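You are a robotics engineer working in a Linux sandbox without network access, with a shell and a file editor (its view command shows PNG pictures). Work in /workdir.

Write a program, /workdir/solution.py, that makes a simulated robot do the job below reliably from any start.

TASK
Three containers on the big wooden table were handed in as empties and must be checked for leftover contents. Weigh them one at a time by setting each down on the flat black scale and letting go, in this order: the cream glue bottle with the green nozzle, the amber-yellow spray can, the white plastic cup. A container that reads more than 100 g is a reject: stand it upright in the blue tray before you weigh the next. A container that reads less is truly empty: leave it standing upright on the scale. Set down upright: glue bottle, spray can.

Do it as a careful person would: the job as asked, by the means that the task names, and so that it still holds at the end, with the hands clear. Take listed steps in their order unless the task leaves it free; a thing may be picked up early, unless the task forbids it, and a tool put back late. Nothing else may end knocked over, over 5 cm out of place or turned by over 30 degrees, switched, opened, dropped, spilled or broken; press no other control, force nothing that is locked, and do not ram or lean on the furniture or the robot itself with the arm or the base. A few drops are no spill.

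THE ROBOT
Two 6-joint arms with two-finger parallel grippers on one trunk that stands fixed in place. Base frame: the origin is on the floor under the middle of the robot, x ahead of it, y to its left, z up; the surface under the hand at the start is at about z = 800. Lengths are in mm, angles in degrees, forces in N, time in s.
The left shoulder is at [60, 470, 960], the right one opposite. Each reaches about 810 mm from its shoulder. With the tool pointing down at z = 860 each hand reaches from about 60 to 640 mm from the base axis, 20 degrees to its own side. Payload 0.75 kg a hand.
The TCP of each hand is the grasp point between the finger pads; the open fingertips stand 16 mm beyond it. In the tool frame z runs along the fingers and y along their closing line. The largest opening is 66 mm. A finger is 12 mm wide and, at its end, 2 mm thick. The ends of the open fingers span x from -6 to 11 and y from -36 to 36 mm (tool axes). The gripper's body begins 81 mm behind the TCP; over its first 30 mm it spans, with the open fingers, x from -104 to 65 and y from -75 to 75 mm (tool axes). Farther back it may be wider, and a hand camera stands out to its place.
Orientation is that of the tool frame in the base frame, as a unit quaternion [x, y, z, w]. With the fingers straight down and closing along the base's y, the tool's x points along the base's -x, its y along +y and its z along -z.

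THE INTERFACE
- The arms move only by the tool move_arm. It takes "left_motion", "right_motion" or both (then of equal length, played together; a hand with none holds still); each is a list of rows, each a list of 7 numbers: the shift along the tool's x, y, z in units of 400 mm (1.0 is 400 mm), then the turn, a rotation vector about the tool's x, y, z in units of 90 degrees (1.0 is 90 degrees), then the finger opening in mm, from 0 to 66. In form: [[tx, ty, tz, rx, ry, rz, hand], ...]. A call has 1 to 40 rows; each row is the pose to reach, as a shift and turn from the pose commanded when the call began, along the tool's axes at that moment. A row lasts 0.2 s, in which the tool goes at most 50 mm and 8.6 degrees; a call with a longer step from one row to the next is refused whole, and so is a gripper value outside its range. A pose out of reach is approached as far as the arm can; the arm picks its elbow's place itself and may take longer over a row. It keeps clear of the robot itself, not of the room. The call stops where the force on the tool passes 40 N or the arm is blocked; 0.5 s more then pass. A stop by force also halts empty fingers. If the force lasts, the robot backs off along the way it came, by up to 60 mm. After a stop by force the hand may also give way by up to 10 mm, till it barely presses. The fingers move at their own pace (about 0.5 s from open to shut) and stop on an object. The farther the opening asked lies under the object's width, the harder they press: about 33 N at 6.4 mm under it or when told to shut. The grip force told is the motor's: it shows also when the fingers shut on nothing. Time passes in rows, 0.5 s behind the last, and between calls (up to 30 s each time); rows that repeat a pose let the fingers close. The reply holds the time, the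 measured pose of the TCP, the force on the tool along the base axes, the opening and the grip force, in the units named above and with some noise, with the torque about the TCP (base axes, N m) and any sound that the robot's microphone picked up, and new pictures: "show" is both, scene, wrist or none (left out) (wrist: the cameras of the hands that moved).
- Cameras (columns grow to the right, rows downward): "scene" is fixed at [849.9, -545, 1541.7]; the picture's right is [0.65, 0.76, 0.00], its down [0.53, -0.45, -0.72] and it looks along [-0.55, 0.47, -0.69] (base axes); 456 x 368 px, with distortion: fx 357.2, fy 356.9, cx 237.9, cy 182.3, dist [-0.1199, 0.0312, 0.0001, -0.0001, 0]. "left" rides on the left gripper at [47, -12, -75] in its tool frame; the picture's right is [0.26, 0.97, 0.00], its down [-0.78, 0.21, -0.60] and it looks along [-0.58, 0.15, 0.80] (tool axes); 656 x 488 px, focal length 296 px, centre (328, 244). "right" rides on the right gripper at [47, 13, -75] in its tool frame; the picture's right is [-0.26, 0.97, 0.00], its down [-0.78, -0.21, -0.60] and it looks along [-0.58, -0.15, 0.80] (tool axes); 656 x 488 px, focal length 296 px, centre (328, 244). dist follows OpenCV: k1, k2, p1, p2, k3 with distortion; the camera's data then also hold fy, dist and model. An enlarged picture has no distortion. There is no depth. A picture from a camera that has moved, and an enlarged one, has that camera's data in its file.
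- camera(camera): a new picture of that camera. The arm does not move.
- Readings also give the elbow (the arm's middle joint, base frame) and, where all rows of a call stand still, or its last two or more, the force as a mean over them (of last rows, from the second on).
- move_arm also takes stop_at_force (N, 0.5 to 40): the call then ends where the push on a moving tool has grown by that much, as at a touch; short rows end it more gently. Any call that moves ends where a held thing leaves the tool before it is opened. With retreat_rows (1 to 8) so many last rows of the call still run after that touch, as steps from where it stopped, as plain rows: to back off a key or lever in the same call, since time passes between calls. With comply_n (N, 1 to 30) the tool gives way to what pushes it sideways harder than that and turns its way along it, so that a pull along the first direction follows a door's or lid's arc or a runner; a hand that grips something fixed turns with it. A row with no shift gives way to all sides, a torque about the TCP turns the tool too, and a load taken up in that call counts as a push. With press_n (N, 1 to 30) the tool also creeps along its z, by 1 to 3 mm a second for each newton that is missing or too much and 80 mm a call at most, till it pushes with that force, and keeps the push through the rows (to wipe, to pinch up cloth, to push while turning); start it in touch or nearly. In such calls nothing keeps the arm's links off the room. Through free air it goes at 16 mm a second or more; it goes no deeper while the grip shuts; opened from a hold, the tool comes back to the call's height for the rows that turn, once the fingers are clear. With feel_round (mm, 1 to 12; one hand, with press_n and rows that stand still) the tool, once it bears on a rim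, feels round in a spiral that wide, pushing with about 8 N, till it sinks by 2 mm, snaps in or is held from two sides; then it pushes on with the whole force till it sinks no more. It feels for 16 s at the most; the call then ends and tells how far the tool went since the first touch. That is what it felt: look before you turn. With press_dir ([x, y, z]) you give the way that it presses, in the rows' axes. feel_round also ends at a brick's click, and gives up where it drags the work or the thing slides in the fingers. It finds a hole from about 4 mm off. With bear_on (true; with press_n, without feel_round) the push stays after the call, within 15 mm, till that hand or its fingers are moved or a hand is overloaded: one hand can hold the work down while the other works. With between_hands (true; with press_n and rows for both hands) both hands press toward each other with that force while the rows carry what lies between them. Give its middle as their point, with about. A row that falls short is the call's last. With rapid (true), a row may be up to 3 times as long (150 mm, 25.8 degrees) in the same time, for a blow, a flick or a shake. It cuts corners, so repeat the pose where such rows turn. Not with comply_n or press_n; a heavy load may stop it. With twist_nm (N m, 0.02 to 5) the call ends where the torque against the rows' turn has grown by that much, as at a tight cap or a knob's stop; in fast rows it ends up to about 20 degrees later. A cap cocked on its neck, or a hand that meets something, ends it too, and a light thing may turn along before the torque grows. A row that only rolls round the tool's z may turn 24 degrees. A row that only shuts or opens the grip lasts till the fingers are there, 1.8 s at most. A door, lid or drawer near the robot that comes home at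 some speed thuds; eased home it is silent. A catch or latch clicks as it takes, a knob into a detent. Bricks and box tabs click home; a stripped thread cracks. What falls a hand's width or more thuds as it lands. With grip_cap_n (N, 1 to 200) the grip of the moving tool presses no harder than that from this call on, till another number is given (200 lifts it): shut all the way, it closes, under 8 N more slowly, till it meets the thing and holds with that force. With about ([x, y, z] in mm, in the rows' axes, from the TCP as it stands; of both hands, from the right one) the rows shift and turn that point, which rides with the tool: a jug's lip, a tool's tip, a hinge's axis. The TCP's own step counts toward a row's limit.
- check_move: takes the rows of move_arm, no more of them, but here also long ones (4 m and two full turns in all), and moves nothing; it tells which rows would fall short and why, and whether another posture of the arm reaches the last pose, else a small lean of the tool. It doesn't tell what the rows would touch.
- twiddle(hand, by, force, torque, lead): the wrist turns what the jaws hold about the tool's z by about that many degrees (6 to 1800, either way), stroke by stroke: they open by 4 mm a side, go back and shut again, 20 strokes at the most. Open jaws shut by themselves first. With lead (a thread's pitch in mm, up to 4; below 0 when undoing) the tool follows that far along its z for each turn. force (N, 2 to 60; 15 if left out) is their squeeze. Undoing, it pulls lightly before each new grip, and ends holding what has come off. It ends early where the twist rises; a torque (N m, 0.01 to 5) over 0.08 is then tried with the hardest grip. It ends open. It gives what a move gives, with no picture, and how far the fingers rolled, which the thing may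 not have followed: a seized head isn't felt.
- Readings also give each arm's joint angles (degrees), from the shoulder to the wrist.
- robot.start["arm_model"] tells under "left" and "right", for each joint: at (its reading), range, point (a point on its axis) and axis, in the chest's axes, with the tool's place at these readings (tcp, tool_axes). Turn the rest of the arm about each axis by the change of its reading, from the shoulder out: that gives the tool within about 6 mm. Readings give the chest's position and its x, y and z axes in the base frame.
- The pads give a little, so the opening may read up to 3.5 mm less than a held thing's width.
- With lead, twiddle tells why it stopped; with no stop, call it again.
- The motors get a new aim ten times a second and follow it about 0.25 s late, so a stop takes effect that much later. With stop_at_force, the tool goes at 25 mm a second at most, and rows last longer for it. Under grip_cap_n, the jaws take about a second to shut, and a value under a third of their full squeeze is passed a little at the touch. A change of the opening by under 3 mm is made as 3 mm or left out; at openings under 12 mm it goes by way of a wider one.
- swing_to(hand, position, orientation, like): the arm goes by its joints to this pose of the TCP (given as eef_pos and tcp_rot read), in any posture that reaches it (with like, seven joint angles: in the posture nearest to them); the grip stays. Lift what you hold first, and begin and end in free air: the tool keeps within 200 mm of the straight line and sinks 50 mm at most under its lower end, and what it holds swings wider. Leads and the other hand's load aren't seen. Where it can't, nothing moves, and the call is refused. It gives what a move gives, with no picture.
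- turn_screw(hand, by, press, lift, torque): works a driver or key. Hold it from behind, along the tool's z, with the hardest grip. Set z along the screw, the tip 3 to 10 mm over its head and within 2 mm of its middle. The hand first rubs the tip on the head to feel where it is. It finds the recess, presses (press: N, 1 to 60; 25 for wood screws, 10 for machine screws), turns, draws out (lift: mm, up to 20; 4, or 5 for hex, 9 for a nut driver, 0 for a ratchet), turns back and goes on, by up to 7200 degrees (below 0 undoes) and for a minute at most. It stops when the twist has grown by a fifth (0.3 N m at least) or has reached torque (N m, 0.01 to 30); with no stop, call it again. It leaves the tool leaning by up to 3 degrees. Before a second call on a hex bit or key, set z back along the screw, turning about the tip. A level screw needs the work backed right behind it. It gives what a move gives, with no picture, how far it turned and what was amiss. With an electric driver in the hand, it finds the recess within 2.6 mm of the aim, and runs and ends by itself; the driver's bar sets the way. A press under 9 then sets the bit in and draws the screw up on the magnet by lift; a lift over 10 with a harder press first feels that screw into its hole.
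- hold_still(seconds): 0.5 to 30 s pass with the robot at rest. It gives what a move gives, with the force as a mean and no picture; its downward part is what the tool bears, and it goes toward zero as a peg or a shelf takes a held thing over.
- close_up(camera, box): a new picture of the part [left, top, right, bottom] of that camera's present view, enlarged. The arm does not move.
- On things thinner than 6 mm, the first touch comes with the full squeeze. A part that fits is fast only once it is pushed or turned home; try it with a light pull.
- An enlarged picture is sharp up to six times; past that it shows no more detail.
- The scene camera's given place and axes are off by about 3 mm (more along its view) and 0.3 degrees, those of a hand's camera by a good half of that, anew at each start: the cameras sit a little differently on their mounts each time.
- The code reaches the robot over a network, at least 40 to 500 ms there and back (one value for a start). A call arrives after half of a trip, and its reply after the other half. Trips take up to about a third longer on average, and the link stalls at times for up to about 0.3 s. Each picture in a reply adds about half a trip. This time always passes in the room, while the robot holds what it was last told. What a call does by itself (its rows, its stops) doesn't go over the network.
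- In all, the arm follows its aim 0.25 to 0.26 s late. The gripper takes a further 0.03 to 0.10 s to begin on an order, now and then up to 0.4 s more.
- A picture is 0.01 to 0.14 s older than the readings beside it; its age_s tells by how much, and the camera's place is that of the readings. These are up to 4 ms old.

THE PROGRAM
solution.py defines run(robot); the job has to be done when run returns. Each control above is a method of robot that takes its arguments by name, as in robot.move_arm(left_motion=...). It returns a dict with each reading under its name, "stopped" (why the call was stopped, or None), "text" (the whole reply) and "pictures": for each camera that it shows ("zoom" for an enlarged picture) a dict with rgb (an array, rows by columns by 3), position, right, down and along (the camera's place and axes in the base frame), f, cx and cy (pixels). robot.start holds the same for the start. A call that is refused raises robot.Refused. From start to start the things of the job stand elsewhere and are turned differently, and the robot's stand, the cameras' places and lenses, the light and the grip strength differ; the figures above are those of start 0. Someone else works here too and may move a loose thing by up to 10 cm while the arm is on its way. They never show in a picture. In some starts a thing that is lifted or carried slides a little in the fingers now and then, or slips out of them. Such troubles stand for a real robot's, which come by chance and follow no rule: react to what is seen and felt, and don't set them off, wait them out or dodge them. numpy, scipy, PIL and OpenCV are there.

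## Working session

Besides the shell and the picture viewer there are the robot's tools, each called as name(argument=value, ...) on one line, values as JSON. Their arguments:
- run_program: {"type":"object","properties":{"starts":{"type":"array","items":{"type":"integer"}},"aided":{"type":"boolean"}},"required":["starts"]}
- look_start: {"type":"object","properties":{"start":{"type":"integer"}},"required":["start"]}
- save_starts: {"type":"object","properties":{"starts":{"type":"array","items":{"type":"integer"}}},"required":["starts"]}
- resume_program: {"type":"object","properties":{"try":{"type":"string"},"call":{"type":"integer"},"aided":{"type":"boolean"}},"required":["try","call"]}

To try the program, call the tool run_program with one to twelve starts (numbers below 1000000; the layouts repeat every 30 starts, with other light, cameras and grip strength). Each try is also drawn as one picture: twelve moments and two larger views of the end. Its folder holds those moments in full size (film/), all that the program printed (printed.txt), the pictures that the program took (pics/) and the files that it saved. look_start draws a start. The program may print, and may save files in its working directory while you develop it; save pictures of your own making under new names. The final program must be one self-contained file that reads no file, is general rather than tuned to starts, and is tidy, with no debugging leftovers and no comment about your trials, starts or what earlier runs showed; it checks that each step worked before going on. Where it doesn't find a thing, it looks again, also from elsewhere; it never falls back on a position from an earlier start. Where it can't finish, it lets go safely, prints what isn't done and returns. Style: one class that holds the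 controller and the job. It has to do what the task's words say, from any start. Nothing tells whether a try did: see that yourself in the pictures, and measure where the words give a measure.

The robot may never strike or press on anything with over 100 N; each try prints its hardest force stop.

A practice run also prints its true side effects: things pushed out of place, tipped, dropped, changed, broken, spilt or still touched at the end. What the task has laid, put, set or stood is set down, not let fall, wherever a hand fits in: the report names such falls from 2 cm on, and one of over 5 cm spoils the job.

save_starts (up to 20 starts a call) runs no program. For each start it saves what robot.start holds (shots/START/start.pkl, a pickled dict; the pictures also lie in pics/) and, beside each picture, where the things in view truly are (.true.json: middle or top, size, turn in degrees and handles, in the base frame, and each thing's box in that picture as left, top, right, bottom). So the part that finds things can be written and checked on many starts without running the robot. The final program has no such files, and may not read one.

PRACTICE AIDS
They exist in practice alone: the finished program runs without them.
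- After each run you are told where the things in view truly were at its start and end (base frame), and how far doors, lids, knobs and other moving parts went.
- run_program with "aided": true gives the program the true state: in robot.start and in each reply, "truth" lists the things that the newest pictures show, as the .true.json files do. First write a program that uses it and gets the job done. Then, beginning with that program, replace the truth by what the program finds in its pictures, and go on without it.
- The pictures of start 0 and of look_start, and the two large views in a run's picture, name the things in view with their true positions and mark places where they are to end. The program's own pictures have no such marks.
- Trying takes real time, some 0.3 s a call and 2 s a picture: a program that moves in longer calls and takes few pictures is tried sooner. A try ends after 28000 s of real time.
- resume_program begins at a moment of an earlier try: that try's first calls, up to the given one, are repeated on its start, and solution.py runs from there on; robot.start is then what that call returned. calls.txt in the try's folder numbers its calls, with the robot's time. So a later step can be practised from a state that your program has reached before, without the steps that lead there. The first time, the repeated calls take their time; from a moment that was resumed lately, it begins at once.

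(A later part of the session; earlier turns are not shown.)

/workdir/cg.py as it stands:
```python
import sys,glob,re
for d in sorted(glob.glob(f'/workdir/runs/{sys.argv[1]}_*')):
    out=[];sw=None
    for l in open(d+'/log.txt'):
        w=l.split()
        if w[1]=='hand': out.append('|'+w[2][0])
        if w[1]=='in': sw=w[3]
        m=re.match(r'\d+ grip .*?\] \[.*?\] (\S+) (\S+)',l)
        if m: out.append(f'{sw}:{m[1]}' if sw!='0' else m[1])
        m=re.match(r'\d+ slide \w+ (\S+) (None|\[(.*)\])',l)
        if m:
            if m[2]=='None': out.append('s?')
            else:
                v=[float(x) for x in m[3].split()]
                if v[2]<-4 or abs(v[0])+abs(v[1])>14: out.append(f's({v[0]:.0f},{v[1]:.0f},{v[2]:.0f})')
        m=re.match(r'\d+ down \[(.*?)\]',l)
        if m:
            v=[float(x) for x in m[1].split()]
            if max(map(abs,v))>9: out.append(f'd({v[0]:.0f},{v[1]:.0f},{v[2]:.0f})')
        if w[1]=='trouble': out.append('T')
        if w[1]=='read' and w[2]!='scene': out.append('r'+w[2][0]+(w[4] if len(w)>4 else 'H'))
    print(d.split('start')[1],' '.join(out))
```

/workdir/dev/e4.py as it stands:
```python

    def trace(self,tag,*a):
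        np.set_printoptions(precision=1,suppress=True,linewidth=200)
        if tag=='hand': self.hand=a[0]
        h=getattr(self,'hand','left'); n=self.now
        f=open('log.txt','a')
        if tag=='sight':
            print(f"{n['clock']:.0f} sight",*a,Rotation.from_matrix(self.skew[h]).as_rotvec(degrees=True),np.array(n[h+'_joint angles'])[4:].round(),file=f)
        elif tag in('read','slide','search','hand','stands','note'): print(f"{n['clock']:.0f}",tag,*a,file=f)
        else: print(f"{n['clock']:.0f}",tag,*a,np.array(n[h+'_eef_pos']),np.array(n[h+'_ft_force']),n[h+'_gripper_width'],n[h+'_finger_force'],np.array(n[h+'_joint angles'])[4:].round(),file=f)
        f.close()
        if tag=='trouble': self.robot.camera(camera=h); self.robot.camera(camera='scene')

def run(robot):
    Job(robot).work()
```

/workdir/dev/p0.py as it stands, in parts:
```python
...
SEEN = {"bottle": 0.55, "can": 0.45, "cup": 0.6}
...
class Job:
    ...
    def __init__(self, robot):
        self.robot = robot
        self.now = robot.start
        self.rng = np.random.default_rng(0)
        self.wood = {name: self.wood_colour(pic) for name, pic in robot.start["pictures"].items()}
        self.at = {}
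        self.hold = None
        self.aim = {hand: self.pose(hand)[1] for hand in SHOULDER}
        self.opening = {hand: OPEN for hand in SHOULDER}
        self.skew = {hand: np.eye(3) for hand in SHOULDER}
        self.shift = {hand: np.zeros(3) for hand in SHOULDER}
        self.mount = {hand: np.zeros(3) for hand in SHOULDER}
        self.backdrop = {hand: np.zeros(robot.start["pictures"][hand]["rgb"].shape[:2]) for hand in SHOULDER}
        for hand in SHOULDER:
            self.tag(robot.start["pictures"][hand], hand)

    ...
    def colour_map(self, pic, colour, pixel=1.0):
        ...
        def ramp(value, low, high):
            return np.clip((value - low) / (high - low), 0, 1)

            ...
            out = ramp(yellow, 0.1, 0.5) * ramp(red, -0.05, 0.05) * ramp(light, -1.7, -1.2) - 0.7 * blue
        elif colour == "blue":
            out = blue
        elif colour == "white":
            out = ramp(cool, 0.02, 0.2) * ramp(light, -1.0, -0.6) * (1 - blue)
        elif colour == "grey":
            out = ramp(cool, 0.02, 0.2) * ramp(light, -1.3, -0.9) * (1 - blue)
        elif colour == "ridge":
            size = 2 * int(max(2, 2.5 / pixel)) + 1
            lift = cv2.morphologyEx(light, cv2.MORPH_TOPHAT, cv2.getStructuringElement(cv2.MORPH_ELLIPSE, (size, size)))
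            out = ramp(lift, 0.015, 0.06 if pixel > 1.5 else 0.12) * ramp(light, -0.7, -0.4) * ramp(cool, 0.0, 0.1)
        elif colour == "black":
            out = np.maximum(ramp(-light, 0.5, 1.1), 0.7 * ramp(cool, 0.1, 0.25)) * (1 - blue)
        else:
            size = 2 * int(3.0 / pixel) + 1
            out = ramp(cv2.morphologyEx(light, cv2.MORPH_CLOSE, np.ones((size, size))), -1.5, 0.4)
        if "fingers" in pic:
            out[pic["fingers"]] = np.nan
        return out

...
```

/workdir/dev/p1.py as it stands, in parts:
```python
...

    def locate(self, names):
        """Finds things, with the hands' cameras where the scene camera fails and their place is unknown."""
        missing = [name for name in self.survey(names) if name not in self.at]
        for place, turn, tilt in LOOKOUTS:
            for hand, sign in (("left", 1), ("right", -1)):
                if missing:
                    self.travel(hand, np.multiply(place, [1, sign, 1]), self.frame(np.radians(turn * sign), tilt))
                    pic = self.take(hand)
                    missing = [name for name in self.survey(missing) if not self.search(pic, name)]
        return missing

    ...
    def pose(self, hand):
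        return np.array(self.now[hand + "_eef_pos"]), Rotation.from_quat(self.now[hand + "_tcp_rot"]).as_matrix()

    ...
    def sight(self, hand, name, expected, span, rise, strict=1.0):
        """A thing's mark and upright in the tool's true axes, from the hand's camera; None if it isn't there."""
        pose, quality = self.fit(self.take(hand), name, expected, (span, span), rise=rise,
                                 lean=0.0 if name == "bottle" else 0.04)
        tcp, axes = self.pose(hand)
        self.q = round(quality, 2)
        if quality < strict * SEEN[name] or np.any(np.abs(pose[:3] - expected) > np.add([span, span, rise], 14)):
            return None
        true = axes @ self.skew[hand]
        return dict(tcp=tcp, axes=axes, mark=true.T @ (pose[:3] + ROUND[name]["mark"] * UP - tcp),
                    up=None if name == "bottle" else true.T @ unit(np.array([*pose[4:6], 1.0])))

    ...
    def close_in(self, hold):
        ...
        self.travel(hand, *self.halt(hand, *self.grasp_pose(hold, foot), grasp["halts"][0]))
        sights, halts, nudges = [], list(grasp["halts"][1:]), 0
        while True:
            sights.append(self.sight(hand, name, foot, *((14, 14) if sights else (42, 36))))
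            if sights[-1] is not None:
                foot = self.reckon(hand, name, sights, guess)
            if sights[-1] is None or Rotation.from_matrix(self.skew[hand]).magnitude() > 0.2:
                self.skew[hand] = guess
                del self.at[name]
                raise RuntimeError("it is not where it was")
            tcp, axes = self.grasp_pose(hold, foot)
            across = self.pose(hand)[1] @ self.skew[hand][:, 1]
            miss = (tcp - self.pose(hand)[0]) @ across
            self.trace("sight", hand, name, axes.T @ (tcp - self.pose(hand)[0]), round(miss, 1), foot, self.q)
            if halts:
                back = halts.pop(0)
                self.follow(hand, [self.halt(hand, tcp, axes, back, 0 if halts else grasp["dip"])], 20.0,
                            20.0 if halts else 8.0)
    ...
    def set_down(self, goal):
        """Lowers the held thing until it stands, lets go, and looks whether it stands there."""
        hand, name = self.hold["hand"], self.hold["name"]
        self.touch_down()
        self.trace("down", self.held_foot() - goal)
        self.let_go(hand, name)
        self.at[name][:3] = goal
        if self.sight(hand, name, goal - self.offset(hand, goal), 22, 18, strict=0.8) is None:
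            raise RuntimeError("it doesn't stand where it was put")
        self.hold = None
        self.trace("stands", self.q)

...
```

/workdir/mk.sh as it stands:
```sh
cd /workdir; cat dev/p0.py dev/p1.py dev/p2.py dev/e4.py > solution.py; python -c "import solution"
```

```bash
cd /workdir && grep -h -E "^[0-9]+ (grip|hand|trouble|in) " runs/029_start51/log.txt | cut -c1-150 | head -40; echo; for r in runs/029_start*; do echo -n "$r: "; grep -E "^[0-9]+ grip " $r/log.txt | awk '{for(i=1;i<=NF;i++) if($i ~ /\]$/){c++; if(c==2){printf "%s/%s ", $(i+1), $(i+2)}}; c=0}'; echo; done
```

```text
0 hand left scale
12 in 45 0 [-2.3 -1.8 -0.1] [383.2 236.4 958.9] [-9.9  6.   1.1] 66.0 0.0 [ 0. 13. -3.]
15 grip [385.3 234.4 961.2] [-5.4  5.6  1.8] 27.6 33.2 [-1. 12. -2.]
46 hand right tray
54 in 56 0 [-1.2 -2.  -1.1] [489.7  51.5 982.2] [-14.8 -17.6  -1.4] 66.0 0.0 [ 1. 18. -1.]
57 grip [490.4  52.3 982.5] [-8.8 -9.4  0.1] 27.0 33.1 [ 1. 19. -1.]
88 hand left scale
98 in 42 0 [-0.   0.3  2.4] [517.3 284.8 914.2] [-10.2   3.7   1. ] 66.0 0.0 [ 1. 11. -6.]
100 grip [517.4 284.1 914.7] [-6.7  4.5  1.7] 65.0 33.0 [-1. 11. -3.]
116 in 42 15 [ 1.9 -0.8  0.3] [526.4 284.8 920.8] [-13.6   7.2   0.3] 66.0 0.1 [-40.  20.  48.]
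118 grip [528.  285.1 920.4] [-7.   4.4  1.9] 64.0 32.8 [-40.  20.  48.]
150 hand right tray
160 in 51 0 [-1.4 -0.6  1.5] [498.5  40.7 935.7] [-14.9 -18.7  -1.6] 66.0 0.6 [ 0. 20.  0.]
163 grip [498.6  41.5 936.2] [-13.2 -16.2   0.1] 65.0 32.8 [-1. 20.  1.]
180 in 51 -15 [ 1.4 -3.2  0.8] [503.8  52.8 937.1] [-13.4 -21.1  -0.7] 66.0 0.0 [-33.  29.  43.]
182 grip [504.4  53.3 937.2] [-10.7 -14.6  -0.2] 64.8 32.8 [-32.  29.  43.]
202 in 51 -23 [ 2.8 -0.1  2.4] [510.9  59.  936. ] [-14.8 -22.3  -0.9] 66.0 0.0 [-38.  38.  54.]
204 grip [511.4  59.3 936. ] [-13.  -19.2   0. ] 65.2 31.2 [-38.  38.  53.]
222 in 51 -8 [ 2.8 -1.8  2.2] [517.1  64.8 933.7] [-16.  -22.5  -1.2] 66.0 0.1 [-18.  28.  24.]
225 grip [518.2  65.5 933.6] [-15.  -19.8  -0.7] 64.8 32.5 [-17.  28.  24.]
231 trouble the grip missed [ 428.7  -15.7 1027.6] [10.4 16.3  0.1] 66.0 0.1 [-23.  28.  30.]
238 hand left scale
248 in 48 0 [-0.6 -0.1 -0.1] [528.5  66.9 932.9] [-13.9  13.3  -0.5] 66.0 0.1 [ 1. 16. -4.]
251 grip [529.   65.7 933. ] [-11.5  11.6   0. ] 63.2 32.8 [-1. 16. -3.]
276 hand right tray
288 in 50 0 [0.6 1.2 2. ] [475.3  43.7 934.6] [-14.3 -19.2  -0.6] 66.0 0.1 [-0. 19.  2.]
291 grip [475.8  44.8 934.6] [-10.7 -15.8  -0.2] 63.6 33.4 [-1. 19.  3.]
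320 hand left scale
329 in 39 0 [-1.3 -0.7 -0.8] [379.1  28.1 862.2] [-8.6 10.8  4.1] 66.0 0.1 [ 16.  14. -18.]
332 grip [379.6  26.6 862. ] [-6.7  9.1  4.6] 6.0 33.1 [ 16.  14. -19.]

runs/029_start35: 28.6/32.7 28.1/32.8 64.5/33.3 64.0/33.2 4.2/32.7 
runs/029_start37: 28.3/31.0 28.6/28.8 65.2/32.9 63.6/33.5 63.6/32.7 6.2/33.0 
runs/029_start38: 28.5/27.3 32.8/26.4 64.0/27.2 64.2/26.8 5.8/27.2 
runs/029_start41: 27.7/25.6 27.5/24.1 63.8/25.7 65.3/25.9 65.3/25.4 63.8/26.1 5.2/26.6 
runs/029_start44: 26.9/31.8 28.0/32.5 64.8/30.8 63.7/31.9 64.0/31.9 3.1/32.3 
runs/029_start47: 27.4/27.9 27.1/27.8 28.1/27.4 63.9/27.8 63.7/28.0 6.9/28.2 
runs/029_start50: 28.6/25.8 27.2/25.7 65.5/25.7 63.6/26.1 64.4/26.2 7.8/25.6 
runs/029_start51: 27.6/33.2 27.0/33.1 65.0/33.0 64.0/32.8 65.0/32.8 64.8/32.8 65.2/31.2 64.8/32.5 63.2/32.8 63.6/33.4 6.0/33.1 
```

```bash
cd /workdir && cat dev/ed.py && python - <<'EOF'
def rep(path,a,b):
    s=open(path).read(); assert s.count(a)==1,(path,a,s.count(a)); open(path,'w').write(s.replace(a,b))
rep('dev/p0.py','''            size = 2 * int(max(2, 2.5 / pixel)) + 1
            lift = cv2.morphologyEx(light, cv2.MORPH_TOPHAT, cv2.getStructuringElement(cv2.MORPH_ELLIPSE, (size, size)))
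            out = ramp(lift, 0.015, 0.06 if pixel > 1.5 else 0.12) * ramp(light, -0.7, -0.4) * ramp(cool, 0.0, 0.1)
''','''            # Blue is the last channel to burn out in a bright picture.
            disc = cv2.getStructuringElement(cv2.MORPH_ELLIPSE, (2 * int(max(2, 2.5 / pixel)) + 1,) * 2)
            lift = cv2.morphologyEx(log[..., 2].copy(), cv2.MORPH_TOPHAT, disc)
            out = ramp(lift, 0.015, 0.06) * ramp(light, -0.7, -0.4) * ramp(cool, 0.0, 0.1)
''')
rep('dev/p0.py','''        self.hold = None
        self.aim =''','''        self.hold = None
        self.demand = dict(SEEN)
        self.aim =''')
rep('dev/p1.py','if quality < strict * SEEN[name] or np.any(np.abs(pose[:3] - expected) > np.add([span, span, rise], 14)):\n            return None',
 'strayed = np.any(np.abs(pose[:3] - expected) > np.add([span, span, rise], 14))\n        if strayed or quality < strict * self.demand[name]:\n            return None')
rep('dev/p1.py','''                del self.at[name]
                raise RuntimeError("it is not where it was")''','''                raise self.lose(name, "it is not where it was")''')
rep('dev/p1.py','''            raise RuntimeError("it doesn't stand where it was put")''','''            raise self.lose(name, "it is not seen standing where it was put")''')
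EOF
grep -n "self.at\[name\]" dev/p1.py dev/p2.py
```

```text
import re
class Ed:
    def __init__(s,path): s.path=path; s.t=open(path).read()
    def swap(s,name,new):
        m=re.search(r'(    @staticmethod\n)?    def %s\(.*?(?=\n\n    (@staticmethod|def |# ---)|\n*\Z)'%name,s.t,re.S)
        s.t=s.t[:m.start()]+new.strip('\n')+s.t[m.end():]
    def rep(s,a,b):
        assert s.t.count(a)==1,(s.t.count(a),a)
        s.t=s.t.replace(a,b)
    def save(s): open(s.path,'w').write(s.t.rstrip('\n')+'\n')
dev/p1.py:70:        pose, (length, width, _) = self.at[name], BOXES[name]["size"]
dev/p1.py:78:            centre, span = self.at[name][:3], (120, 120)
dev/p1.py:87:        self.at[name] = np.array([*pose[:2], height, pose[3]])
dev/p1.py:251:        foot, (least, best, most) = self.at[name][:3], GRASP[name]["tilts"]
dev/p1.py:391:        foot = self.at[name][:3] - self.offset(hand, self.at[name])
dev/p1.py:432:        shift = turned(-self.heading(hand, foot) * UP) @ (self.at[name][:3] - foot)
dev/p1.py:436:        self.at[name][:3] = foot + self.offset(hand, foot)
dev/p1.py:526:        self.at[name][:3] = goal
dev/p1.py:537:            home, foot = self.at[name][:3], self.held_foot()
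dev/p2.py:73:        return np.linalg.norm(self.at[name][:2] - shoulder[:2]) > FULL_RANGE
dev/p2.py:123:                if self.inset(box, self.at[name]) < 25:
```

```bash
cd /workdir && python - <<'EOF'
def rep(path,a,b):
    s=open(path).read(); assert s.count(a)==1,(path,a,s.count(a)); open(path,'w').write(s.replace(a,b))
rep('dev/p1.py','''                raise self.lose(name, "it is not where it was")''','''                self.forget(name)
                raise RuntimeError("it is not seen where it was")''')
rep('dev/p1.py','''            raise self.lose(name, "it is not seen standing where it was put")''','''            raise RuntimeError("it is not seen standing where it was put")''')
rep('dev/p1.py','''    def locate(self, names):''','''    def forget(self, name):
        """A thing that a hand missed must be found anew; as glare may be to blame, less is asked of its next sight."""
        del self.at[name]
        self.demand[name] = max(0.85 * self.demand[name], 0.6 * SEEN[name])

    def locate(self, names):''')
EOF
sh mk.sh && git diff --no-index --stat good/p1.py dev/p1.py | tail -1; diff good/p1.py dev/p1.py
```

```text
94a95,99
>     def forget(self, name):
>         """A thing that a hand missed must be found anew; as glare may be to blame, less is asked of its next sight."""
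>         del self.at[name]
>         self.demand[name] = max(0.85 * self.demand[name], 0.6 * SEEN[name])
> 
344c349,350
<         if quality < strict * SEEN[name] or np.any(np.abs(pose[:3] - expected) > np.add([span, span, rise], 14)):
---
>         strayed = np.any(np.abs(pose[:3] - expected) > np.add([span, span, rise], 14))
>         if strayed or quality < strict * self.demand[name]:
400,401c406,407
<                 del self.at[name]
<                 raise RuntimeError("it is not where it was")
---
>                 self.forget(name)
>                 raise RuntimeError("it is not seen where it was")
528c534
<             raise RuntimeError("it doesn't stand where it was put")
---
>             raise RuntimeError("it is not seen standing where it was put")bash: git: command not found
```

run_program(starts=[110,112,113,114,115,116,117,118,119,120,121,122])

```text
start 110: the program ran to its end; ended at 251 s after 209 calls; force stops 0; side effects: none; picture: runs/031_start110/film.png
truly, at the start (base frame, mm): glue bottle middle [391.0, 280.0, 902.0], turned 86.0 degrees; parts scale pan top [468.0, 25.0, 818.0], turned -90.0 degrees; picking tray top [361.0, -325.0, 804.0], turned 84.0 degrees; lacquer spray can middle [494.0, 222.0, 888.0], turned -168.0 degrees; mixing cup middle [298.0, -40.0, 840.0], turned -90.0 degrees; lacquer spray can nozzle middle [494.0, 222.0, 985.0], slid to -0.0 (shut 0.0, open 5.0); parts scale tare button middle [364.0, -30.0, 819.0], slid to -0.0 (shut 0.0, open 2.0); parts scale middle [450.0, 25.0, 809.0], turned -90.0 degrees; picking tray middle [361.0, -325.0, 825.0], turned 84.0 degrees; poplar keystone middle [600.0, -200.0, 815.0], turned -85.0 degrees
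truly, at the end (base frame, mm): glue bottle middle [377.0, -411.0, 906.0], turned 25.0 degrees; parts scale pan top [468.0, 25.0, 818.0], turned -90.0 degrees; picking tray top [361.0, -325.0, 804.0], turned 84.0 degrees; lacquer spray can middle [364.0, -263.0, 892.0], turned 107.0 degrees; mixing cup middle [465.0, 19.0, 858.0], turned -68.0 degrees; lacquer spray can nozzle middle [364.0, -263.0, 989.0], slid to -0.0 (shut 0.0, open 5.0); picking tray middle [361.0, -325.0, 825.0], turned 84.0 degrees; parts scale tare button middle [364.0, -30.0, 819.0], slid to -0.0 (shut 0.0, open 2.0)
truly, parts that move: lacquer spray can nozzle slides from 0 (shut) to 5 (open) mm: -0 at the start, -0 to -0 on the way, -0 at the end; parts scale tare button slides from 0 (shut) to 2 (open) mm: -0 at the start, -0 to -0 on the way, -0 at the end; cordless driver switch slides from 0 (shut) to 12 (open) mm: 0 at the start, 0 to 0 on the way, 0 at the end; doweled stile left dowel slides from 0 (shut) to 14 (open) mm: 0 at the start, 0 to 0 on the way, 0 at the end
bottle: 420 g
can: 390 g
cup: 25 g
Done: bottle -> tray, can -> tray, cup -> scale

start 112: the program ran to its end; ended at 300 s after 172 calls; force stops 0; side effects: none; picture: runs/031_start112/film.png
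truly, at the start (base frame, mm): glue bottle middle [374.0, 213.0, 902.0], turned 92.0 degrees; parts scale pan top [518.0, 25.0, 818.0], turned -90.0 degrees; picking tray top [448.0, -417.0, 804.0], turned -94.0 degrees; lacquer spray can middle [449.0, 305.0, 888.0], turned 53.0 degrees; mixing cup middle [348.0, -40.0, 840.0], turned -90.0 degrees; lacquer spray can nozzle middle [449.0, 305.0, 985.0], slid to -0.0 (shut 0.0, open 5.0); parts scale tare button middle [414.0, -30.0, 819.0], slid to -0.0 (shut 0.0, open 2.0); parts scale middle [500.0, 25.0, 809.0], turned -90.0 degrees; picking tray middle [448.0, -417.0, 825.0], turned -94.0 degrees; poplar keystone middle [650.0, -200.0, 815.0], turned -85.0 degrees
truly, at the end (base frame, mm): glue bottle middle [415.0, -511.0, 906.0], turned 16.0 degrees; parts scale pan top [518.0, 25.0, 818.0], turned -90.0 degrees; picking tray top [448.0, -417.0, 804.0], turned -94.0 degrees; lacquer spray can middle [470.0, -370.0, 892.0], turned -39.0 degrees; mixing cup middle [502.0, 21.0, 858.0], turned -72.0 degrees; lacquer spray can nozzle middle [470.0, -370.0, 989.0], slid to -0.0 (shut 0.0, open 5.0); picking tray middle [448.0, -417.0, 825.0], turned -94.0 degrees
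truly, parts that move: lacquer spray can nozzle slides from 0 (shut) to 5 (open) mm: -0 at the start, -0 to -0 on the way, -0 at the end; parts scale tare button slides from 0 (shut) to 2 (open) mm: -0 at the start, -0 to -0 on the way, -0 at the end; cordless driver direction switch slides from 0 (shut) to 12 (open) mm: 0 at the start, 0 to 0 on the way, 0 at the end; cordless driver bit turns from 0 (shut) to 360 (open) degrees: 0 at the start, 0 to 0 on the way, 0 at the end; cordless driver switch slides from 0 (shut) to 12 (open) mm: 0 at the start, 0 to 0 on the way, 0 at the end; doweled stile left dowel slides from 0 (shut) to 14 (open) mm: 0 at the start, 0 to 0 on the way, 0 at the end
bottle: 420 g
can: 390 g
cup: 25 g
Done: bottle -> tray, can -> tray, cup -> scale

start 113: the program ran to its end; ended at 516 s after 325 calls; force stops 0; side effects: none; picture: runs/031_start113/film.png
truly, at the start (base frame, mm): glue bottle middle [339.0, 173.0, 902.0], turned -154.0 degrees; parts scale pan top [468.0, 25.0, 818.0], turned -90.0 degrees; picking tray top [362.0, -298.0, 804.0], turned 85.0 degrees; lacquer spray can middle [507.0, 308.0, 888.0], turned 91.0 degrees; mixing cup middle [298.0, -40.0, 840.0], turned -90.0 degrees; parts scale tare button middle [364.0, -30.0, 819.0], slid to -0.0 (shut 0.0, open 2.0); picking tray middle [362.0, -298.0, 825.0], turned 85.0 degrees; parts scale middle [450.0, 25.0, 809.0], turned -90.0 degrees; lacquer spray can nozzle middle [507.0, 308.0, 985.0], slid to -0.0 (shut 0.0, open 5.0); poplar keystone middle [600.0, -200.0, 815.0], turned -85.0 degrees; rough poplar panel middle [620.0, -410.0, 809.0], turned -88.0 degrees
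truly, at the end (base frame, mm): glue bottle middle [417.0, -393.0, 906.0], turned 147.0 degrees; parts scale pan top [468.0, 25.0, 818.0], turned -90.0 degrees; picking tray top [362.0, -298.0, 804.0], turned 85.0 degrees; lacquer spray can middle [371.0, -303.0, 892.0], turned -56.0 degrees; mixing cup middle [458.0, 27.0, 858.0], turned -63.0 degrees; lacquer spray can nozzle middle [371.0, -303.0, 989.0], slid to -0.0 (shut 0.0, open 5.0); picking tray middle [362.0, -298.0, 825.0], turned 85.0 degrees; parts scale tare button middle [364.0, -30.0, 819.0], slid to -0.0 (shut 0.0, open 2.0)
truly, parts that move: parts scale tare button slides from 0 (shut) to 2 (open) mm: -0 at the start, -0 to -0 on the way, -0 at the end; lacquer spray can nozzle slides from 0 (shut) to 5 (open) mm: -0 at the start, -0 to -0 on the way, -0 at the end; doweled stile left dowel slides from 0 (shut) to 14 (open) mm: 0 at the start, 0 to 0 on the way, 0 at the end; cordless driver direction switch slides from 0 (shut) to 12 (open) mm: 0 at the start, 0 to 0 on the way, 0 at the end; cordless driver switch slides from 0 (shut) to 12 (open) mm: 0 at the start, 0 to 0 on the way, 0 at the end
bottle: 420 g
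can: it is not seen standing where it was put
can: 390 g
cup: 25 g
Done: bottle -> tray, can -> tray, cup -> scale

start 114: the program ran to its end; ended at 213 s after 173 calls; force stops 0; side effects: none; picture: runs/031_start114/film.png
truly, at the start (base frame, mm): glue bottle middle [369.0, 291.0, 902.0], turned -28.0 degrees; parts scale pan top [518.0, 75.0, 818.0], turned -90.0 degrees; picking tray top [450.0, -250.0, 804.0], turned -90.0 degrees; lacquer spray can middle [544.0, 222.0, 888.0], turned 179.0 degrees; mixing cup middle [348.0, 10.0, 840.0], turned -90.0 degrees; lacquer spray can nozzle middle [544.0, 222.0, 985.0], slid to -0.0 (shut 0.0, open 5.0); parts scale tare button middle [414.0, 20.0, 819.0], slid to -0.0 (shut 0.0, open 2.0); picking tray middle [450.0, -250.0, 825.0], turned -90.0 degrees; parts scale middle [500.0, 75.0, 809.0], turned -90.0 degrees
truly, at the end (base frame, mm): glue bottle middle [502.0, -341.0, 906.0], turned -99.0 degrees; picking tray top [450.0, -250.0, 804.0], turned -90.0 degrees; lacquer spray can middle [438.0, -246.0, 892.0], turned 130.0 degrees; mixing cup middle [493.0, 64.0, 858.0], turned -72.0 degrees; lacquer spray can nozzle middle [438.0, -246.0, 989.0], slid to -0.0 (shut 0.0, open 5.0); picking tray middle [450.0, -250.0, 825.0], turned -90.0 degrees
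truly, parts that move: lacquer spray can nozzle slides from 0 (shut) to 5 (open) mm: -0 at the start, -0 to -0 on the way, -0 at the end; parts scale tare button slides from 0 (shut) to 2 (open) mm: -0 at the start, -0 to -0 on the way, -0 at the end; doweled stile left dowel slides from 0 (shut) to 14 (open) mm: 0 at the start, 0 to 0 on the way, 0 at the end; cordless driver switch slides from 0 (shut) to 12 (open) mm: 0 at the start, 0 to 0 on the way, 0 at the end; cordless driver direction switch slides from 0 (shut) to 12 (open) mm: 0 at the start, 0 to 0 on the way, 0 at the end
bottle: 420 g
can: 390 g
cup: 25 g
Done: bottle -> tray, can -> tray, cup -> scale

start 115: the simulator could not run this start; take another

start 116: the program ran to its end; ended at 249 s after 203 calls; force stops 0; side effects: none; picture: runs/031_start116/film.png
truly, at the start (base frame, mm): glue bottle middle [392.0, 168.0, 902.0], turned 108.0 degrees; parts scale pan top [518.0, 25.0, 818.0], turned -90.0 degrees; picking tray top [414.0, -317.0, 804.0], turned -78.0 degrees; lacquer spray can middle [414.0, 275.0, 888.0], turned 69.0 degrees; mixing cup middle [348.0, -40.0, 840.0], turned -90.0 degrees; lacquer spray can nozzle middle [414.0, 275.0, 985.0], slid to -0.0 (shut 0.0, open 5.0); parts scale tare button middle [414.0, -30.0, 819.0], slid to -0.0 (shut 0.0, open 2.0); parts scale middle [500.0, 25.0, 809.0], turned -90.0 degrees; picking tray middle [414.0, -317.0, 825.0], turned -78.0 degrees
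truly, at the end (base frame, mm): glue bottle middle [387.0, -403.0, 906.0], turned 48.0 degrees; parts scale pan top [518.0, 25.0, 818.0], turned -90.0 degrees; picking tray top [414.0, -317.0, 804.0], turned -78.0 degrees; lacquer spray can middle [406.0, -232.0, 892.0], turned 12.0 degrees; mixing cup middle [508.0, 19.0, 858.0], turned -71.0 degrees; lacquer spray can nozzle middle [406.0, -232.0, 989.0], slid to -0.0 (shut 0.0, open 5.0); picking tray middle [414.0, -317.0, 825.0], turned -78.0 degrees
truly, parts that move: lacquer spray can nozzle slides from 0 (shut) to 5 (open) mm: -0 at the start, -0 to -0 on the way, -0 at the end; parts scale tare button slides from 0 (shut) to 2 (open) mm: -0 at the start, -0 to -0 on the way, -0 at the end; doweled stile left dowel slides from 0 (shut) to 14 (open) mm: 0 at the start, 0 to 0 on the way, 0 at the end; cordless driver switch slides from 0 (shut) to 12 (open) mm: 0 at the start, 0 to 0 on the way, 0 at the end; cordless driver direction switch slides from 0 (shut) to 12 (open) mm: 0 at the start, 0 to 0 on the way, 0 at the end
bottle: stopped in row 5 (left hand): the held thing left the tool; the commanded pose is now the measured one
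bottle: 420 g
bottle: it slipped from the fingers
can: 390 g
cup: 25 g
Done: bottle -> tray, can -> tray, cup -> scale

start 117: the program ran to its end; ended at 239 s after 187 calls; force stops 0; side effects: none; picture: runs/031_start117/film.png
truly, at the start (base frame, mm): glue bottle middle [477.0, 202.0, 902.0], turned 61.0 degrees; parts scale pan top [518.0, 25.0, 818.0], turned -90.0 degrees; picking tray top [452.0, -325.0, 804.0], turned -93.0 degrees; lacquer spray can middle [534.0, 326.0, 888.0], turned 44.0 degrees; mixing cup middle [348.0, -40.0, 840.0], turned -90.0 degrees; picking tray middle [452.0, -325.0, 825.0], turned -93.0 degrees; parts scale middle [500.0, 25.0, 809.0], turned -90.0 degrees; poplar keystone middle [650.0, -200.0, 815.0], turned -85.0 degrees
truly, at the end (base frame, mm): glue bottle middle [485.0, -421.0, 906.0], turned -13.0 degrees; parts scale pan top [518.0, 25.0, 818.0], turned -90.0 degrees; picking tray top [452.0, -325.0, 804.0], turned -93.0 degrees; lacquer spray can middle [440.0, -304.0, 892.0], turned -5.0 degrees; mixing cup middle [514.0, 15.0, 858.0], turned -52.0 degrees; lacquer spray can nozzle middle [440.0, -304.0, 989.0], slid to -0.0 (shut 0.0, open 5.0); picking tray middle [452.0, -325.0, 825.0], turned -93.0 degrees
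truly, parts that move: lacquer spray can nozzle slides from 0 (shut) to 5 (open) mm: -0 at the start, -0 to -0 on the way, -0 at the end; parts scale tare button slides from 0 (shut) to 2 (open) mm: -0 at the start, -0 to -0 on the way, -0 at the end; cordless driver direction switch slides from 0 (shut) to 12 (open) mm: 0 at the start, 0 to 0 on the way, 0 at the end; doweled stile left dowel slides from 0 (shut) to 14 (open) mm: 0 at the start, 0 to 0 on the way, 0 at the end; cordless driver switch slides from 0 (shut) to 12 (open) mm: 0 at the start, 0 to 0 on the way, 0 at the end
bottle: 420 g
can: 390 g
cup: 25 g
Done: bottle -> tray, can -> tray, cup -> scale

start 118: the program ran to its end; ended at 288 s after 214 calls; force stops 0; side effects: none; picture: runs/031_start118/film.png
truly, at the start (base frame, mm): glue bottle middle [436.0, 303.0, 902.0], turned 158.0 degrees; parts scale pan top [518.0, 25.0, 818.0], turned -90.0 degrees; picking tray top [450.0, -300.0, 804.0], turned -90.0 degrees; lacquer spray can middle [487.0, 180.0, 888.0], turned 58.0 degrees; mixing cup middle [348.0, -40.0, 840.0], turned -90.0 degrees; lacquer spray can nozzle middle [487.0, 180.0, 985.0], slid to -0.0 (shut 0.0, open 5.0); parts scale tare button middle [414.0, -30.0, 819.0], slid to -0.0 (shut 0.0, open 2.0); picking tray middle [450.0, -300.0, 825.0], turned -90.0 degrees; parts scale middle [500.0, 25.0, 809.0], turned -90.0 degrees; poplar keystone middle [650.0, -200.0, 815.0], turned -85.0 degrees
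truly, at the end (base frame, mm): glue bottle middle [486.0, -384.0, 906.0], turned 84.0 degrees; picking tray top [450.0, -300.0, 804.0], turned -90.0 degrees; lacquer spray can middle [430.0, -272.0, 892.0], turned 13.0 degrees; mixing cup middle [501.0, 13.0, 858.0], turned -71.0 degrees; lacquer spray can nozzle middle [430.0, -272.0, 989.0], slid to -0.0 (shut 0.0, open 5.0); picking tray middle [450.0, -300.0, 825.0], turned -90.0 degrees
truly, parts that move: lacquer spray can nozzle slides from 0 (shut) to 5 (open) mm: -0 at the start, -0 to -0 on the way, -0 at the end; parts scale tare button slides from 0 (shut) to 2 (open) mm: -0 at the start, -0 to -0 on the way, -0 at the end; doweled stile left dowel slides from 0 (shut) to 14 (open) mm: 0 at the start, 0 to 0 on the way, 0 at the end; cordless driver switch slides from 0 (shut) to 12 (open) mm: 0 at the start, 0 to 0 on the way, 0 at the end
bottle: 420 g
bottle: it slid in the fingers
can: 390 g
cup: it is not seen where it was
cup: 25 g
Done: bottle -> tray, can -> tray, cup -> scale

start 119: the program ran to its end; ended at 208 s after 173 calls; force stops 0; side effects: none; picture: runs/031_start119/film.png
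truly, at the start (base frame, mm): glue bottle middle [338.0, 215.0, 902.0], turned -115.0 degrees; parts scale pan top [468.0, -25.0, 818.0], turned -90.0 degrees; picking tray top [395.0, -375.0, 804.0], turned 95.0 degrees; lacquer spray can middle [452.0, 282.0, 888.0], turned -78.0 degrees; mixing cup middle [298.0, -90.0, 840.0], turned -90.0 degrees; lacquer spray can nozzle middle [452.0, 282.0, 985.0], slid to -0.0 (shut 0.0, open 5.0); parts scale tare button middle [364.0, -80.0, 819.0], slid to -0.0 (shut 0.0, open 2.0); parts scale middle [450.0, -25.0, 809.0], turned -90.0 degrees; picking tray middle [395.0, -375.0, 825.0], turned 95.0 degrees; poplar keystone middle [600.0, -250.0, 815.0], turned -85.0 degrees; rough poplar panel middle [620.0, -460.0, 809.0], turned -88.0 degrees; walnut test board middle [730.0, -260.0, 811.0], turned -87.0 degrees
truly, at the end (base frame, mm): glue bottle middle [365.0, -470.0, 906.0], turned -173.0 degrees; parts scale pan top [468.0, -25.0, 818.0], turned -90.0 degrees; picking tray top [395.0, -375.0, 804.0], turned 95.0 degrees; lacquer spray can middle [360.0, -297.0, 892.0], turned -126.0 degrees; mixing cup middle [459.0, -5.0, 858.0], turned -69.0 degrees; lacquer spray can nozzle middle [360.0, -297.0, 989.0], slid to -0.0 (shut 0.0, open 5.0); picking tray middle [395.0, -375.0, 825.0], turned 95.0 degrees; parts scale tare button middle [364.0, -80.0, 819.0], slid to -0.0 (shut 0.0, open 2.0)
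truly, parts that move: lacquer spray can nozzle slides from 0 (shut) to 5 (open) mm: -0 at the start, -0 to -0 on the way, -0 at the end; parts scale tare button slides from 0 (shut) to 2 (open) mm: -0 at the start, -0 to -0 on the way, -0 at the end; cordless driver direction switch slides from 0 (shut) to 12 (open) mm: 0 at the start, 0 to 0 on the way, 0 at the end; cordless driver switch slides from 0 (shut) to 12 (open) mm: 0 at the start, 0 to 0 on the way, 0 at the end; doweled stile left dowel slides from 0 (shut) to 14 (open) mm: 0 at the start, 0 to 0 on the way, 0 at the end
bottle: 420 g
can: 390 g
cup: 25 g
Done: bottle -> tray, can -> tray, cup -> scale

start 120: the program ran to its end; ended at 309 s after 244 calls; force stops 0; side effects: none; picture: runs/031_start120/film.png
truly, at the start (base frame, mm): glue bottle middle [359.0, 302.0, 902.0], turned 25.0 degrees; parts scale pan top [468.0, 25.0, 818.0], turned -90.0 degrees; picking tray top [365.0, -271.0, 804.0], turned 88.0 degrees; lacquer spray can middle [410.0, 196.0, 888.0], turned -102.0 degrees; mixing cup middle [298.0, -40.0, 840.0], turned -90.0 degrees; lacquer spray can nozzle middle [410.0, 196.0, 985.0], slid to -0.0 (shut 0.0, open 5.0); parts scale tare button middle [364.0, -30.0, 819.0], slid to -0.0 (shut 0.0, open 2.0); picking tray middle [365.0, -271.0, 825.0], turned 88.0 degrees; parts scale middle [450.0, 25.0, 809.0], turned -90.0 degrees; poplar keystone middle [600.0, -200.0, 815.0], turned -85.0 degrees
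truly, at the end (base frame, mm): glue bottle middle [409.0, -354.0, 906.0], turned -36.0 degrees; picking tray top [365.0, -271.0, 804.0], turned 88.0 degrees; lacquer spray can middle [356.0, -242.0, 892.0], turned -129.0 degrees; mixing cup middle [457.0, 26.0, 858.0], turned -69.0 degrees; lacquer spray can nozzle middle [356.0, -242.0, 989.0], slid to -0.0 (shut 0.0, open 5.0); picking tray middle [365.0, -271.0, 825.0], turned 88.0 degrees; parts scale tare button middle [364.0, -30.0, 819.0], slid to -0.0 (shut 0.0, open 2.0)
truly, parts that move: lacquer spray can nozzle slides from 0 (shut) to 5 (open) mm: -0 at the start, -0 to -0 on the way, -0 at the end; parts scale tare button slides from 0 (shut) to 2 (open) mm: -0 at the start, -0 to -0 on the way, -0 at the end
bottle: stopped in row 5 (left hand): the held thing left the tool; the commanded pose is now the measured one
bottle: 420 g
can: it slid in the fingers
can: 390 g
cup: 25 g
Done: bottle -> tray, can -> tray, cup -> scale

start 121: the program ran to its end; ended at 259 s after 224 calls; force stops 0; side effects: none; picture: runs/031_start121/film.png
truly, at the start (base frame, mm): glue bottle middle [327.0, 249.0, 902.0], turned 80.0 degrees; parts scale pan top [418.0, 75.0, 818.0], turned -90.0 degrees; picking tray top [350.0, -250.0, 804.0], turned -90.0 degrees; lacquer spray can middle [444.0, 272.0, 888.0], turned -37.0 degrees; mixing cup middle [248.0, 10.0, 840.0], turned -90.0 degrees; lacquer spray can nozzle middle [444.0, 272.0, 985.0], slid to -0.0 (shut 0.0, open 5.0); parts scale tare button middle [314.0, 20.0, 819.0], slid to -0.0 (shut 0.0, open 2.0); picking tray middle [350.0, -250.0, 825.0], turned -90.0 degrees; parts scale middle [400.0, 75.0, 809.0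], turned -90.0 degrees; poplar keystone middle [550.0, -150.0, 815.0], turned -85.0 degrees; rough poplar panel middle [570.0, -360.0, 809.0], turned -88.0 degrees; walnut test board middle [680.0, -160.0, 811.0], turned -87.0 degrees; sander battery pack middle [734.0, -177.0, 880.0], turned 10.0 degrees
truly, at the end (base frame, mm): glue bottle middle [382.0, -336.0, 906.0], turned 19.0 degrees; picking tray top [350.0, -250.0, 804.0], turned -90.0 degrees; lacquer spray can middle [336.0, -186.0, 892.0], turned -88.0 degrees; mixing cup middle [405.0, 62.0, 858.0], turned -68.0 degrees; lacquer spray can nozzle middle [336.0, -186.0, 989.0], slid to -0.0 (shut 0.0, open 5.0); picking tray middle [350.0, -250.0, 825.0], turned -90.0 degrees; parts scale middle [400.0, 75.0, 809.0], turned -90.0 degrees; parts scale tare button middle [314.0, 20.0, 819.0], slid to -0.0 (shut 0.0, open 2.0)
truly, parts that move: lacquer spray can nozzle slides from 0 (shut) to 5 (open) mm: -0 at the start, -0 to -0 on the way, -0 at the end; parts scale tare button slides from 0 (shut) to 2 (open) mm: -0 at the start, -0 to -0 on the way, -0 at the end; doweled stile left dowel slides from 0 (shut) to 14 (open) mm: 0 at the start, 0 to 0 on the way, 0 at the end; cordless driver switch slides from 0 (shut) to 12 (open) mm: 0 at the start, 0 to 0 on the way, 0 at the end; cordless driver direction switch slides from 0 (shut) to 12 (open) mm: 0 at the start, 0 to 0 on the way, 0 at the end
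bottle: 420 g
can: 390 g
cup: 25 g
Done: bottle -> tray, can -> tray, cup -> scale

start 122: the program ran to its end; ended at 222 s after 173 calls; force stops 0; side effects: none; picture: runs/031_start122/film.png
truly, at the start (base frame, mm): glue bottle middle [338.0, 130.0, 902.0], turned -168.0 degrees; parts scale pan top [468.0, -25.0, 818.0], turned -90.0 degrees; picking tray top [354.0, -395.0, 804.0], turned 83.0 degrees; lacquer spray can middle [380.0, 243.0, 888.0], turned -132.0 degrees; mixing cup middle [298.0, -90.0, 840.0], turned -90.0 degrees; lacquer spray can nozzle middle [380.0, 243.0, 985.0], slid to -0.0 (shut 0.0, open 5.0); parts scale middle [450.0, -25.0, 809.0], turned -90.0 degrees; parts scale tare button middle [364.0, -80.0, 819.0], slid to -0.0 (shut 0.0, open 2.0); picking tray middle [354.0, -395.0, 825.0], turned 83.0 degrees; poplar keystone middle [600.0, -250.0, 815.0], turned -85.0 degrees; rough poplar panel middle [620.0, -460.0, 809.0], turned -88.0 degrees
truly, at the end (base frame, mm): glue bottle middle [377.0, -487.0, 906.0], turned 115.0 degrees; parts scale pan top [468.0, -25.0, 818.0], turned -90.0 degrees; picking tray top [354.0, -395.0, 804.0], turned 83.0 degrees; lacquer spray can middle [351.0, -357.0, 892.0], turned -161.0 degrees; mixing cup middle [456.0, -10.0, 858.0], turned -94.0 degrees; lacquer spray can nozzle middle [351.0, -357.0, 989.0], slid to -0.0 (shut 0.0, open 5.0); picking tray middle [354.0, -395.0, 825.0], turned 83.0 degrees; parts scale tare button middle [364.0, -80.0, 819.0], slid to -0.0 (shut 0.0, open 2.0)
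truly, parts that move: lacquer spray can nozzle slides from 0 (shut) to 5 (open) mm: -0 at the start, -0 to -0 on the way, -0 at the end; parts scale tare button slides from 0 (shut) to 2 (open) mm: -0 at the start, -0 to -0 on the way, -0 at the end; cordless driver switch slides from 0 (shut) to 12 (open) mm: 0 at the start, 0 to 0 on the way, 0 at the end; cordless driver direction switch slides from 0 (shut) to 12 (open) mm: 0 at the start, 0 to 0 on the way, 0 at the end; doweled stile left dowel slides from 0 (shut) to 14 (open) mm: 0 at the start, 0 to 0 on the way, 0 at the end
bottle: 420 g
can: 390 g
cup: 25 g
Done: bottle -> tray, can -> tray, cup -> scale
```

```bash
cd /workdir && python cg.py 031 | cut -c1-330; echo; grep -v -E " (search|sight) " runs/031_start113/log.txt | cut -c1-140
```

```text
110 |l 28.1 |r 27.8 |l 65.4 15:65.0 23:64.4 s(1,-2,-5) |r 63.4 |l 5.2 s? s?
112 |l 27.8 |r 27.3 |l 64.6 |r 63.6 s? |l 6.6 s? s?
113 |l 27.2 rl0.91 rl0.91 |r 26.4 d(5,-0,-10) |l 65.2 15:65.2 23:63.6 T |l 65.2 15:64.0 rl0.91 rl0.91 |r 65.2 -15:65.6 -23:65.6 -8:63.6 d(5,1,-9) |l 6.4 s? s? rl0.91 rl0.92
114 |l 27.4 rl0.87 rl0.87 |r 26.3 |l 63.6 rl0.83 rl0.83 |r 63.6 |l 6.7 s? s?
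116 |l 35:28.5 T |l 20:26.3 s(-12,6,-0) |r 26.9 s(-4,-2,-34) T |r 27.1 |l 63.9 |r 63.6 |l 6.8 s? s?
117 |l 27.0 |r 26.3 |l 63.4 s(-1,-1,-7) s(-2,-0,-7) |r 65.2 -15:64.4 s(12,12,3) s(11,4,0) |l 7.2 s? s?
118 |l 27.1 s(-2,3,-4) rl0.89 rl0.89 |r 27.4 s(-4,-3,-13) T |r 27.4 |l 63.4 rl0.89 rl0.89 |r 63.7 |l T |l 6.9 s? s? rl0.91 rl0.91
119 |l 28.1 |r 28.4 s(-0,-4,-5) |l 63.8 |r 64.3 |l 7.2 s? s?
120 |l 26.2 T |l 26.9 rl0.91 rl0.9 |r 28.3 |l 64.2 s(-4,2,-32) T |l 63.5 s(-2,-1,-6) s(-1,-1,-7) rl0.9 rl0.9 |r 65.1 -15:63.5 |l 5.3 s? s? rl0.91 rl0.91
121 |l 27.0 rl0.91 rl0.91 |r 27.6 |l 65.4 15:63.3 rl0.91 rl0.9 |r 65.4 -15:63.3 |l 3.3 s? s? rl0.91 rl0.91
122 |r 27.6 rl0.91 rl0.91 |r 27.4 |l 63.7 rl0.9 rl0.9 |r 64.0 |r 5.6

0 hand left scale
19 in 45 0 [-1.8  1.8 -1.6] [344.8 160.7 957. ] [-2.3  0.4  3. ] 66.0 0.0 [ 0. 11. -5.]
23 grip [346.6 161.  958.1] [ 3.1 -3.8  7.9] 27.2 24.3 [-1. 11. -4.]
27 lifted [-3.9  5.2  1.8] [ 343.4  165.  1007.8] [  1.4  -1.2 -13.8] 27.2 23.6 [-2. 22. -4.]
27 slide bottle 0.66 [-0.2  4.2  3.4]
33 carried [ 3.5 -1.9 39. ] [ 473.8    5.4 1015.2] [-14.5  17.9  -8.5] 27.2 24.2 [ 0. 32. -5.]
33 slide bottle 0.64 [-1.1  4.   2.8]
44 down [ 2.7 -4.1 -0.5] [474.6   1.4 975.7] [ 3.7 -3.6  8.2] 27.2 23.0 [ 0. 28. -6.]
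50 stands 0.91
54 read scene hidden
57 read left 420 0.91
57 read left 420 0.91
63 hand right tray
75 in 51 0 [ 0.2 -2.  -1.1] [469.7  30.  989.4] [-15.5 -16.4  -2.7] 66.0 0.1 [-0. 25.  1.]
78 grip [472.3  30.3 991.4] [-5.1 -6.3  1.8] 26.4 24.7 [ 1. 24. -1.]
85 lifted [0.3 4.2 1.1] [ 472.9   33.8 1022.5] [ -0.2   1.  -15.4] 26.4 24.5 [ 1. 30. -0.]
85 slide bottle 0.64 [-2.1 -3.1  4.2]
93 carried [ 5.2  7.8 77.9] [ 407.8 -380.  1055.1] [13.8  8.   0.7] 26.4 23.9 [-36.  29.  49.]
93 slide bottle 0.57 [-8.2 -2.1  4.2]
112 down [ 4.8 -0.1 -9.7] [ 407.6 -379.3  967.8] [0.2 2.1 7.5] 26.4 24.8 [-77.  20.  91.]
118 stands 0.94
122 hand left scale
137 in 41 0 [ 1.2 -0.2  2.1] [503.5 297.9 913.2] [-12.2   6.9  -0.2] 66.0 0.0 [ 1. 11. -7.]
140 grip [504.7 296.6 914.6] [-7.2  4.6  0.7] 65.2 25.1 [-2. 11. -4.]
164 in 41 15 [1.4 0.8 0.7] [515.7 295.3 919.1] [-13.8   5.4   0.8] 66.0 0.1 [-40.  21.  45.]
167 grip [517.6 296.1 919.2] [-6.4  2.4  2.5] 65.2 23.2 [-41.  21.  46.]
191 in 41 23 [-0.1  0.6  0.5] [531.4 292.7 921.3] [-13.9   7.5   0.1] 66.0 0.0 [-44.  28.  56.]
194 grip [532.4 292.9 921.5] [-15.    6.6   2.6] 63.6 25.0 [-44.  28.  56.]
199 lifted [-2.3  3.8  0.2] [530.6 296.6 969.7] [  0.6  -0.1 -14.2] 63.6 25.8 [-35.  35.  45.]
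199 slide can 0.72 [ 0.9 -0.5 -0.3]
206 carried [ 6.7 -0.4 51.3] [480.2  -8.8 990.7] [-17.3  20.3  -8.5] 63.6 24.9 [-3. 39. -8.]
206 slide can 0.71 [ 1.5 -2.4 -0.3]
218 down [ 4.1 -3.  -5.7] [481.3  -9.9 933.8] [ 3.2 -3.6  6.8] 63.6 25.2 [ 0. 31. -9.]
225 trouble it is not seen standing where it was put [ 419.    78.7 1034. ] [ 2.  -3.7 -6.8] 66.0 0.1 [  2.  40. -12.]
239 hand left scale
260 in 42 0 [-1.5 -0.6  0.8] [423.   55.4 929.6] [-9.9 13.9 -1.4] 65.6 0.5 [ 0. 19. -7.]
262 grip [422.3  54.3 929.9] [-10.8  12.3   0.3] 65.2 24.0 [ 1. 19. -8.]
280 in 42 15 [ 0.4 -0.4  1.5] [433.5  46.3 934. ] [-11.2  14.7  -0.9] 66.0 0.1 [-30.  26.  33.]
284 grip [434.1  46.1 934.3] [-8.4 11.3  0.1] 64.0 24.8 [-30.  26.  34.]
288 lifted [-2.7  2.  -3.4] [432.7  47.2 960.9] [  2.1  -4.6 -12. ] 64.0 25.0 [-25.  31.  28.]
288 slide can 0.7 [-2.3  1.5 -0.5]
292 carried [ 3.  -1.4 51.9] [458.9  16.4 986.1] [-15.1  16.1  -8.5] 64.0 25.8 [ 0. 29. -9.]
292 slide can 0.63 [ 5.  -2.8  1.7]
303 down [ 2.1 -3.9 -3.6] [460.4  11.9 930.7] [ 3.6 -1.9  7.8] 64.0 24.9 [-0. 24. -8.]
310 stands 0.56
313 read scene hidden
316 read left 390 0.91
316 read left 390 0.91
322 hand right tray
339 in 44 0 [-0.4 -0.2  3.3] [460.2  16.9 942.5] [-13.6 -18.3  -2.5] 66.0 0.1 [-1. 26. -4.]
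343 grip [460.5  17.6 942.8] [-13.1 -15.   -0.3] 65.2 23.5 [-1. 26. -4.]
366 in 44 -15 [-0.5 -1.2 -0.6] [462.1  31.7 942.4] [-13.4 -20.7  -2.5] 66.0 0.1 [-24.  34.  32.]
367 grip [462.4  31.9 942.6] [ -8.8 -10.4   1.4] 65.6 25.6 [-24.  34.  32.]
390 in 44 -23 [-0.9 -0.2  0.2] [467.   34.9 940. ] [-14.8 -21.6  -1.1] 66.0 0.0 [-32.  40.  45.]
391 grip [468.   35.2 940.2] [-4.2 -5.3  3.3] 65.6 23.5 [-32.  40.  45.]
411 in 44 -8 [1.5 1.5 3. ] [475.   31.8 941.5] [-15.4 -20.1  -1.7] 66.0 0.0 [-14.  31.  17.]
414 grip [475.7  31.9 940.9] [-7.6 -9.9  0. ] 63.6 25.3 [-13.  32.  16.]
419 lifted [-1.1  1.1  0.8] [475.1  32.5 971.7] [  2.2   3.6 -11.7] 63.6 24.8 [-11.  36.  14.]
419 slide can 0.61 [ 1.7 -0.4  1.2]
428 carried [ 4.3  5.9 82.3] [ 342.1 -295.5 1009. ] [11.  11.3 -2.9] 63.6 25.1 [-36.  32.  51.]
428 slide can 0.6 [-0.6 -2.1  0.1]
448 down [ 4.8  0.8 -9.2] [ 342.6 -294.9  917.6] [0.7 1.4 9.3] 63.6 24.9 [-76.  21.  93.]
455 stands 0.67
458 hand left scale
472 in 40 0 [-2.5 -1.1 -0.7] [327.7 -26.4 859.5] [-7.2 13.9  4.3] 66.0 0.2 [ 15.  15. -19.]
476 grip [327.5 -28.6 860.1] [-6.2  9.3  2.2] 6.4 25.2 [ 16.  15. -21.]
481 lifted [0.3 0.7 2.9] [327.6 -27.5 935.1] [ 5.1 -5.3 -6.5] 6.0 25.5 [  9.  26. -13.]
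481 slide cup 0.31 None
486 carried [-1.8 -1.9 49.2] [480.4  42.  927.1] [-14.9  12.8  -1.6] 5.6 25.2 [  9.  25. -12.]
486 slide cup 0.35 None
497 down [ 4.6 -5.6  2.7] [487.   37.5 880.8] [-4.1  3.5  9.5] 5.6 24.8 [  8.  21. -12.]
504 stands 0.9
507 read scene hidden
510 read left 25 0.91
510 read left 25 0.92
```

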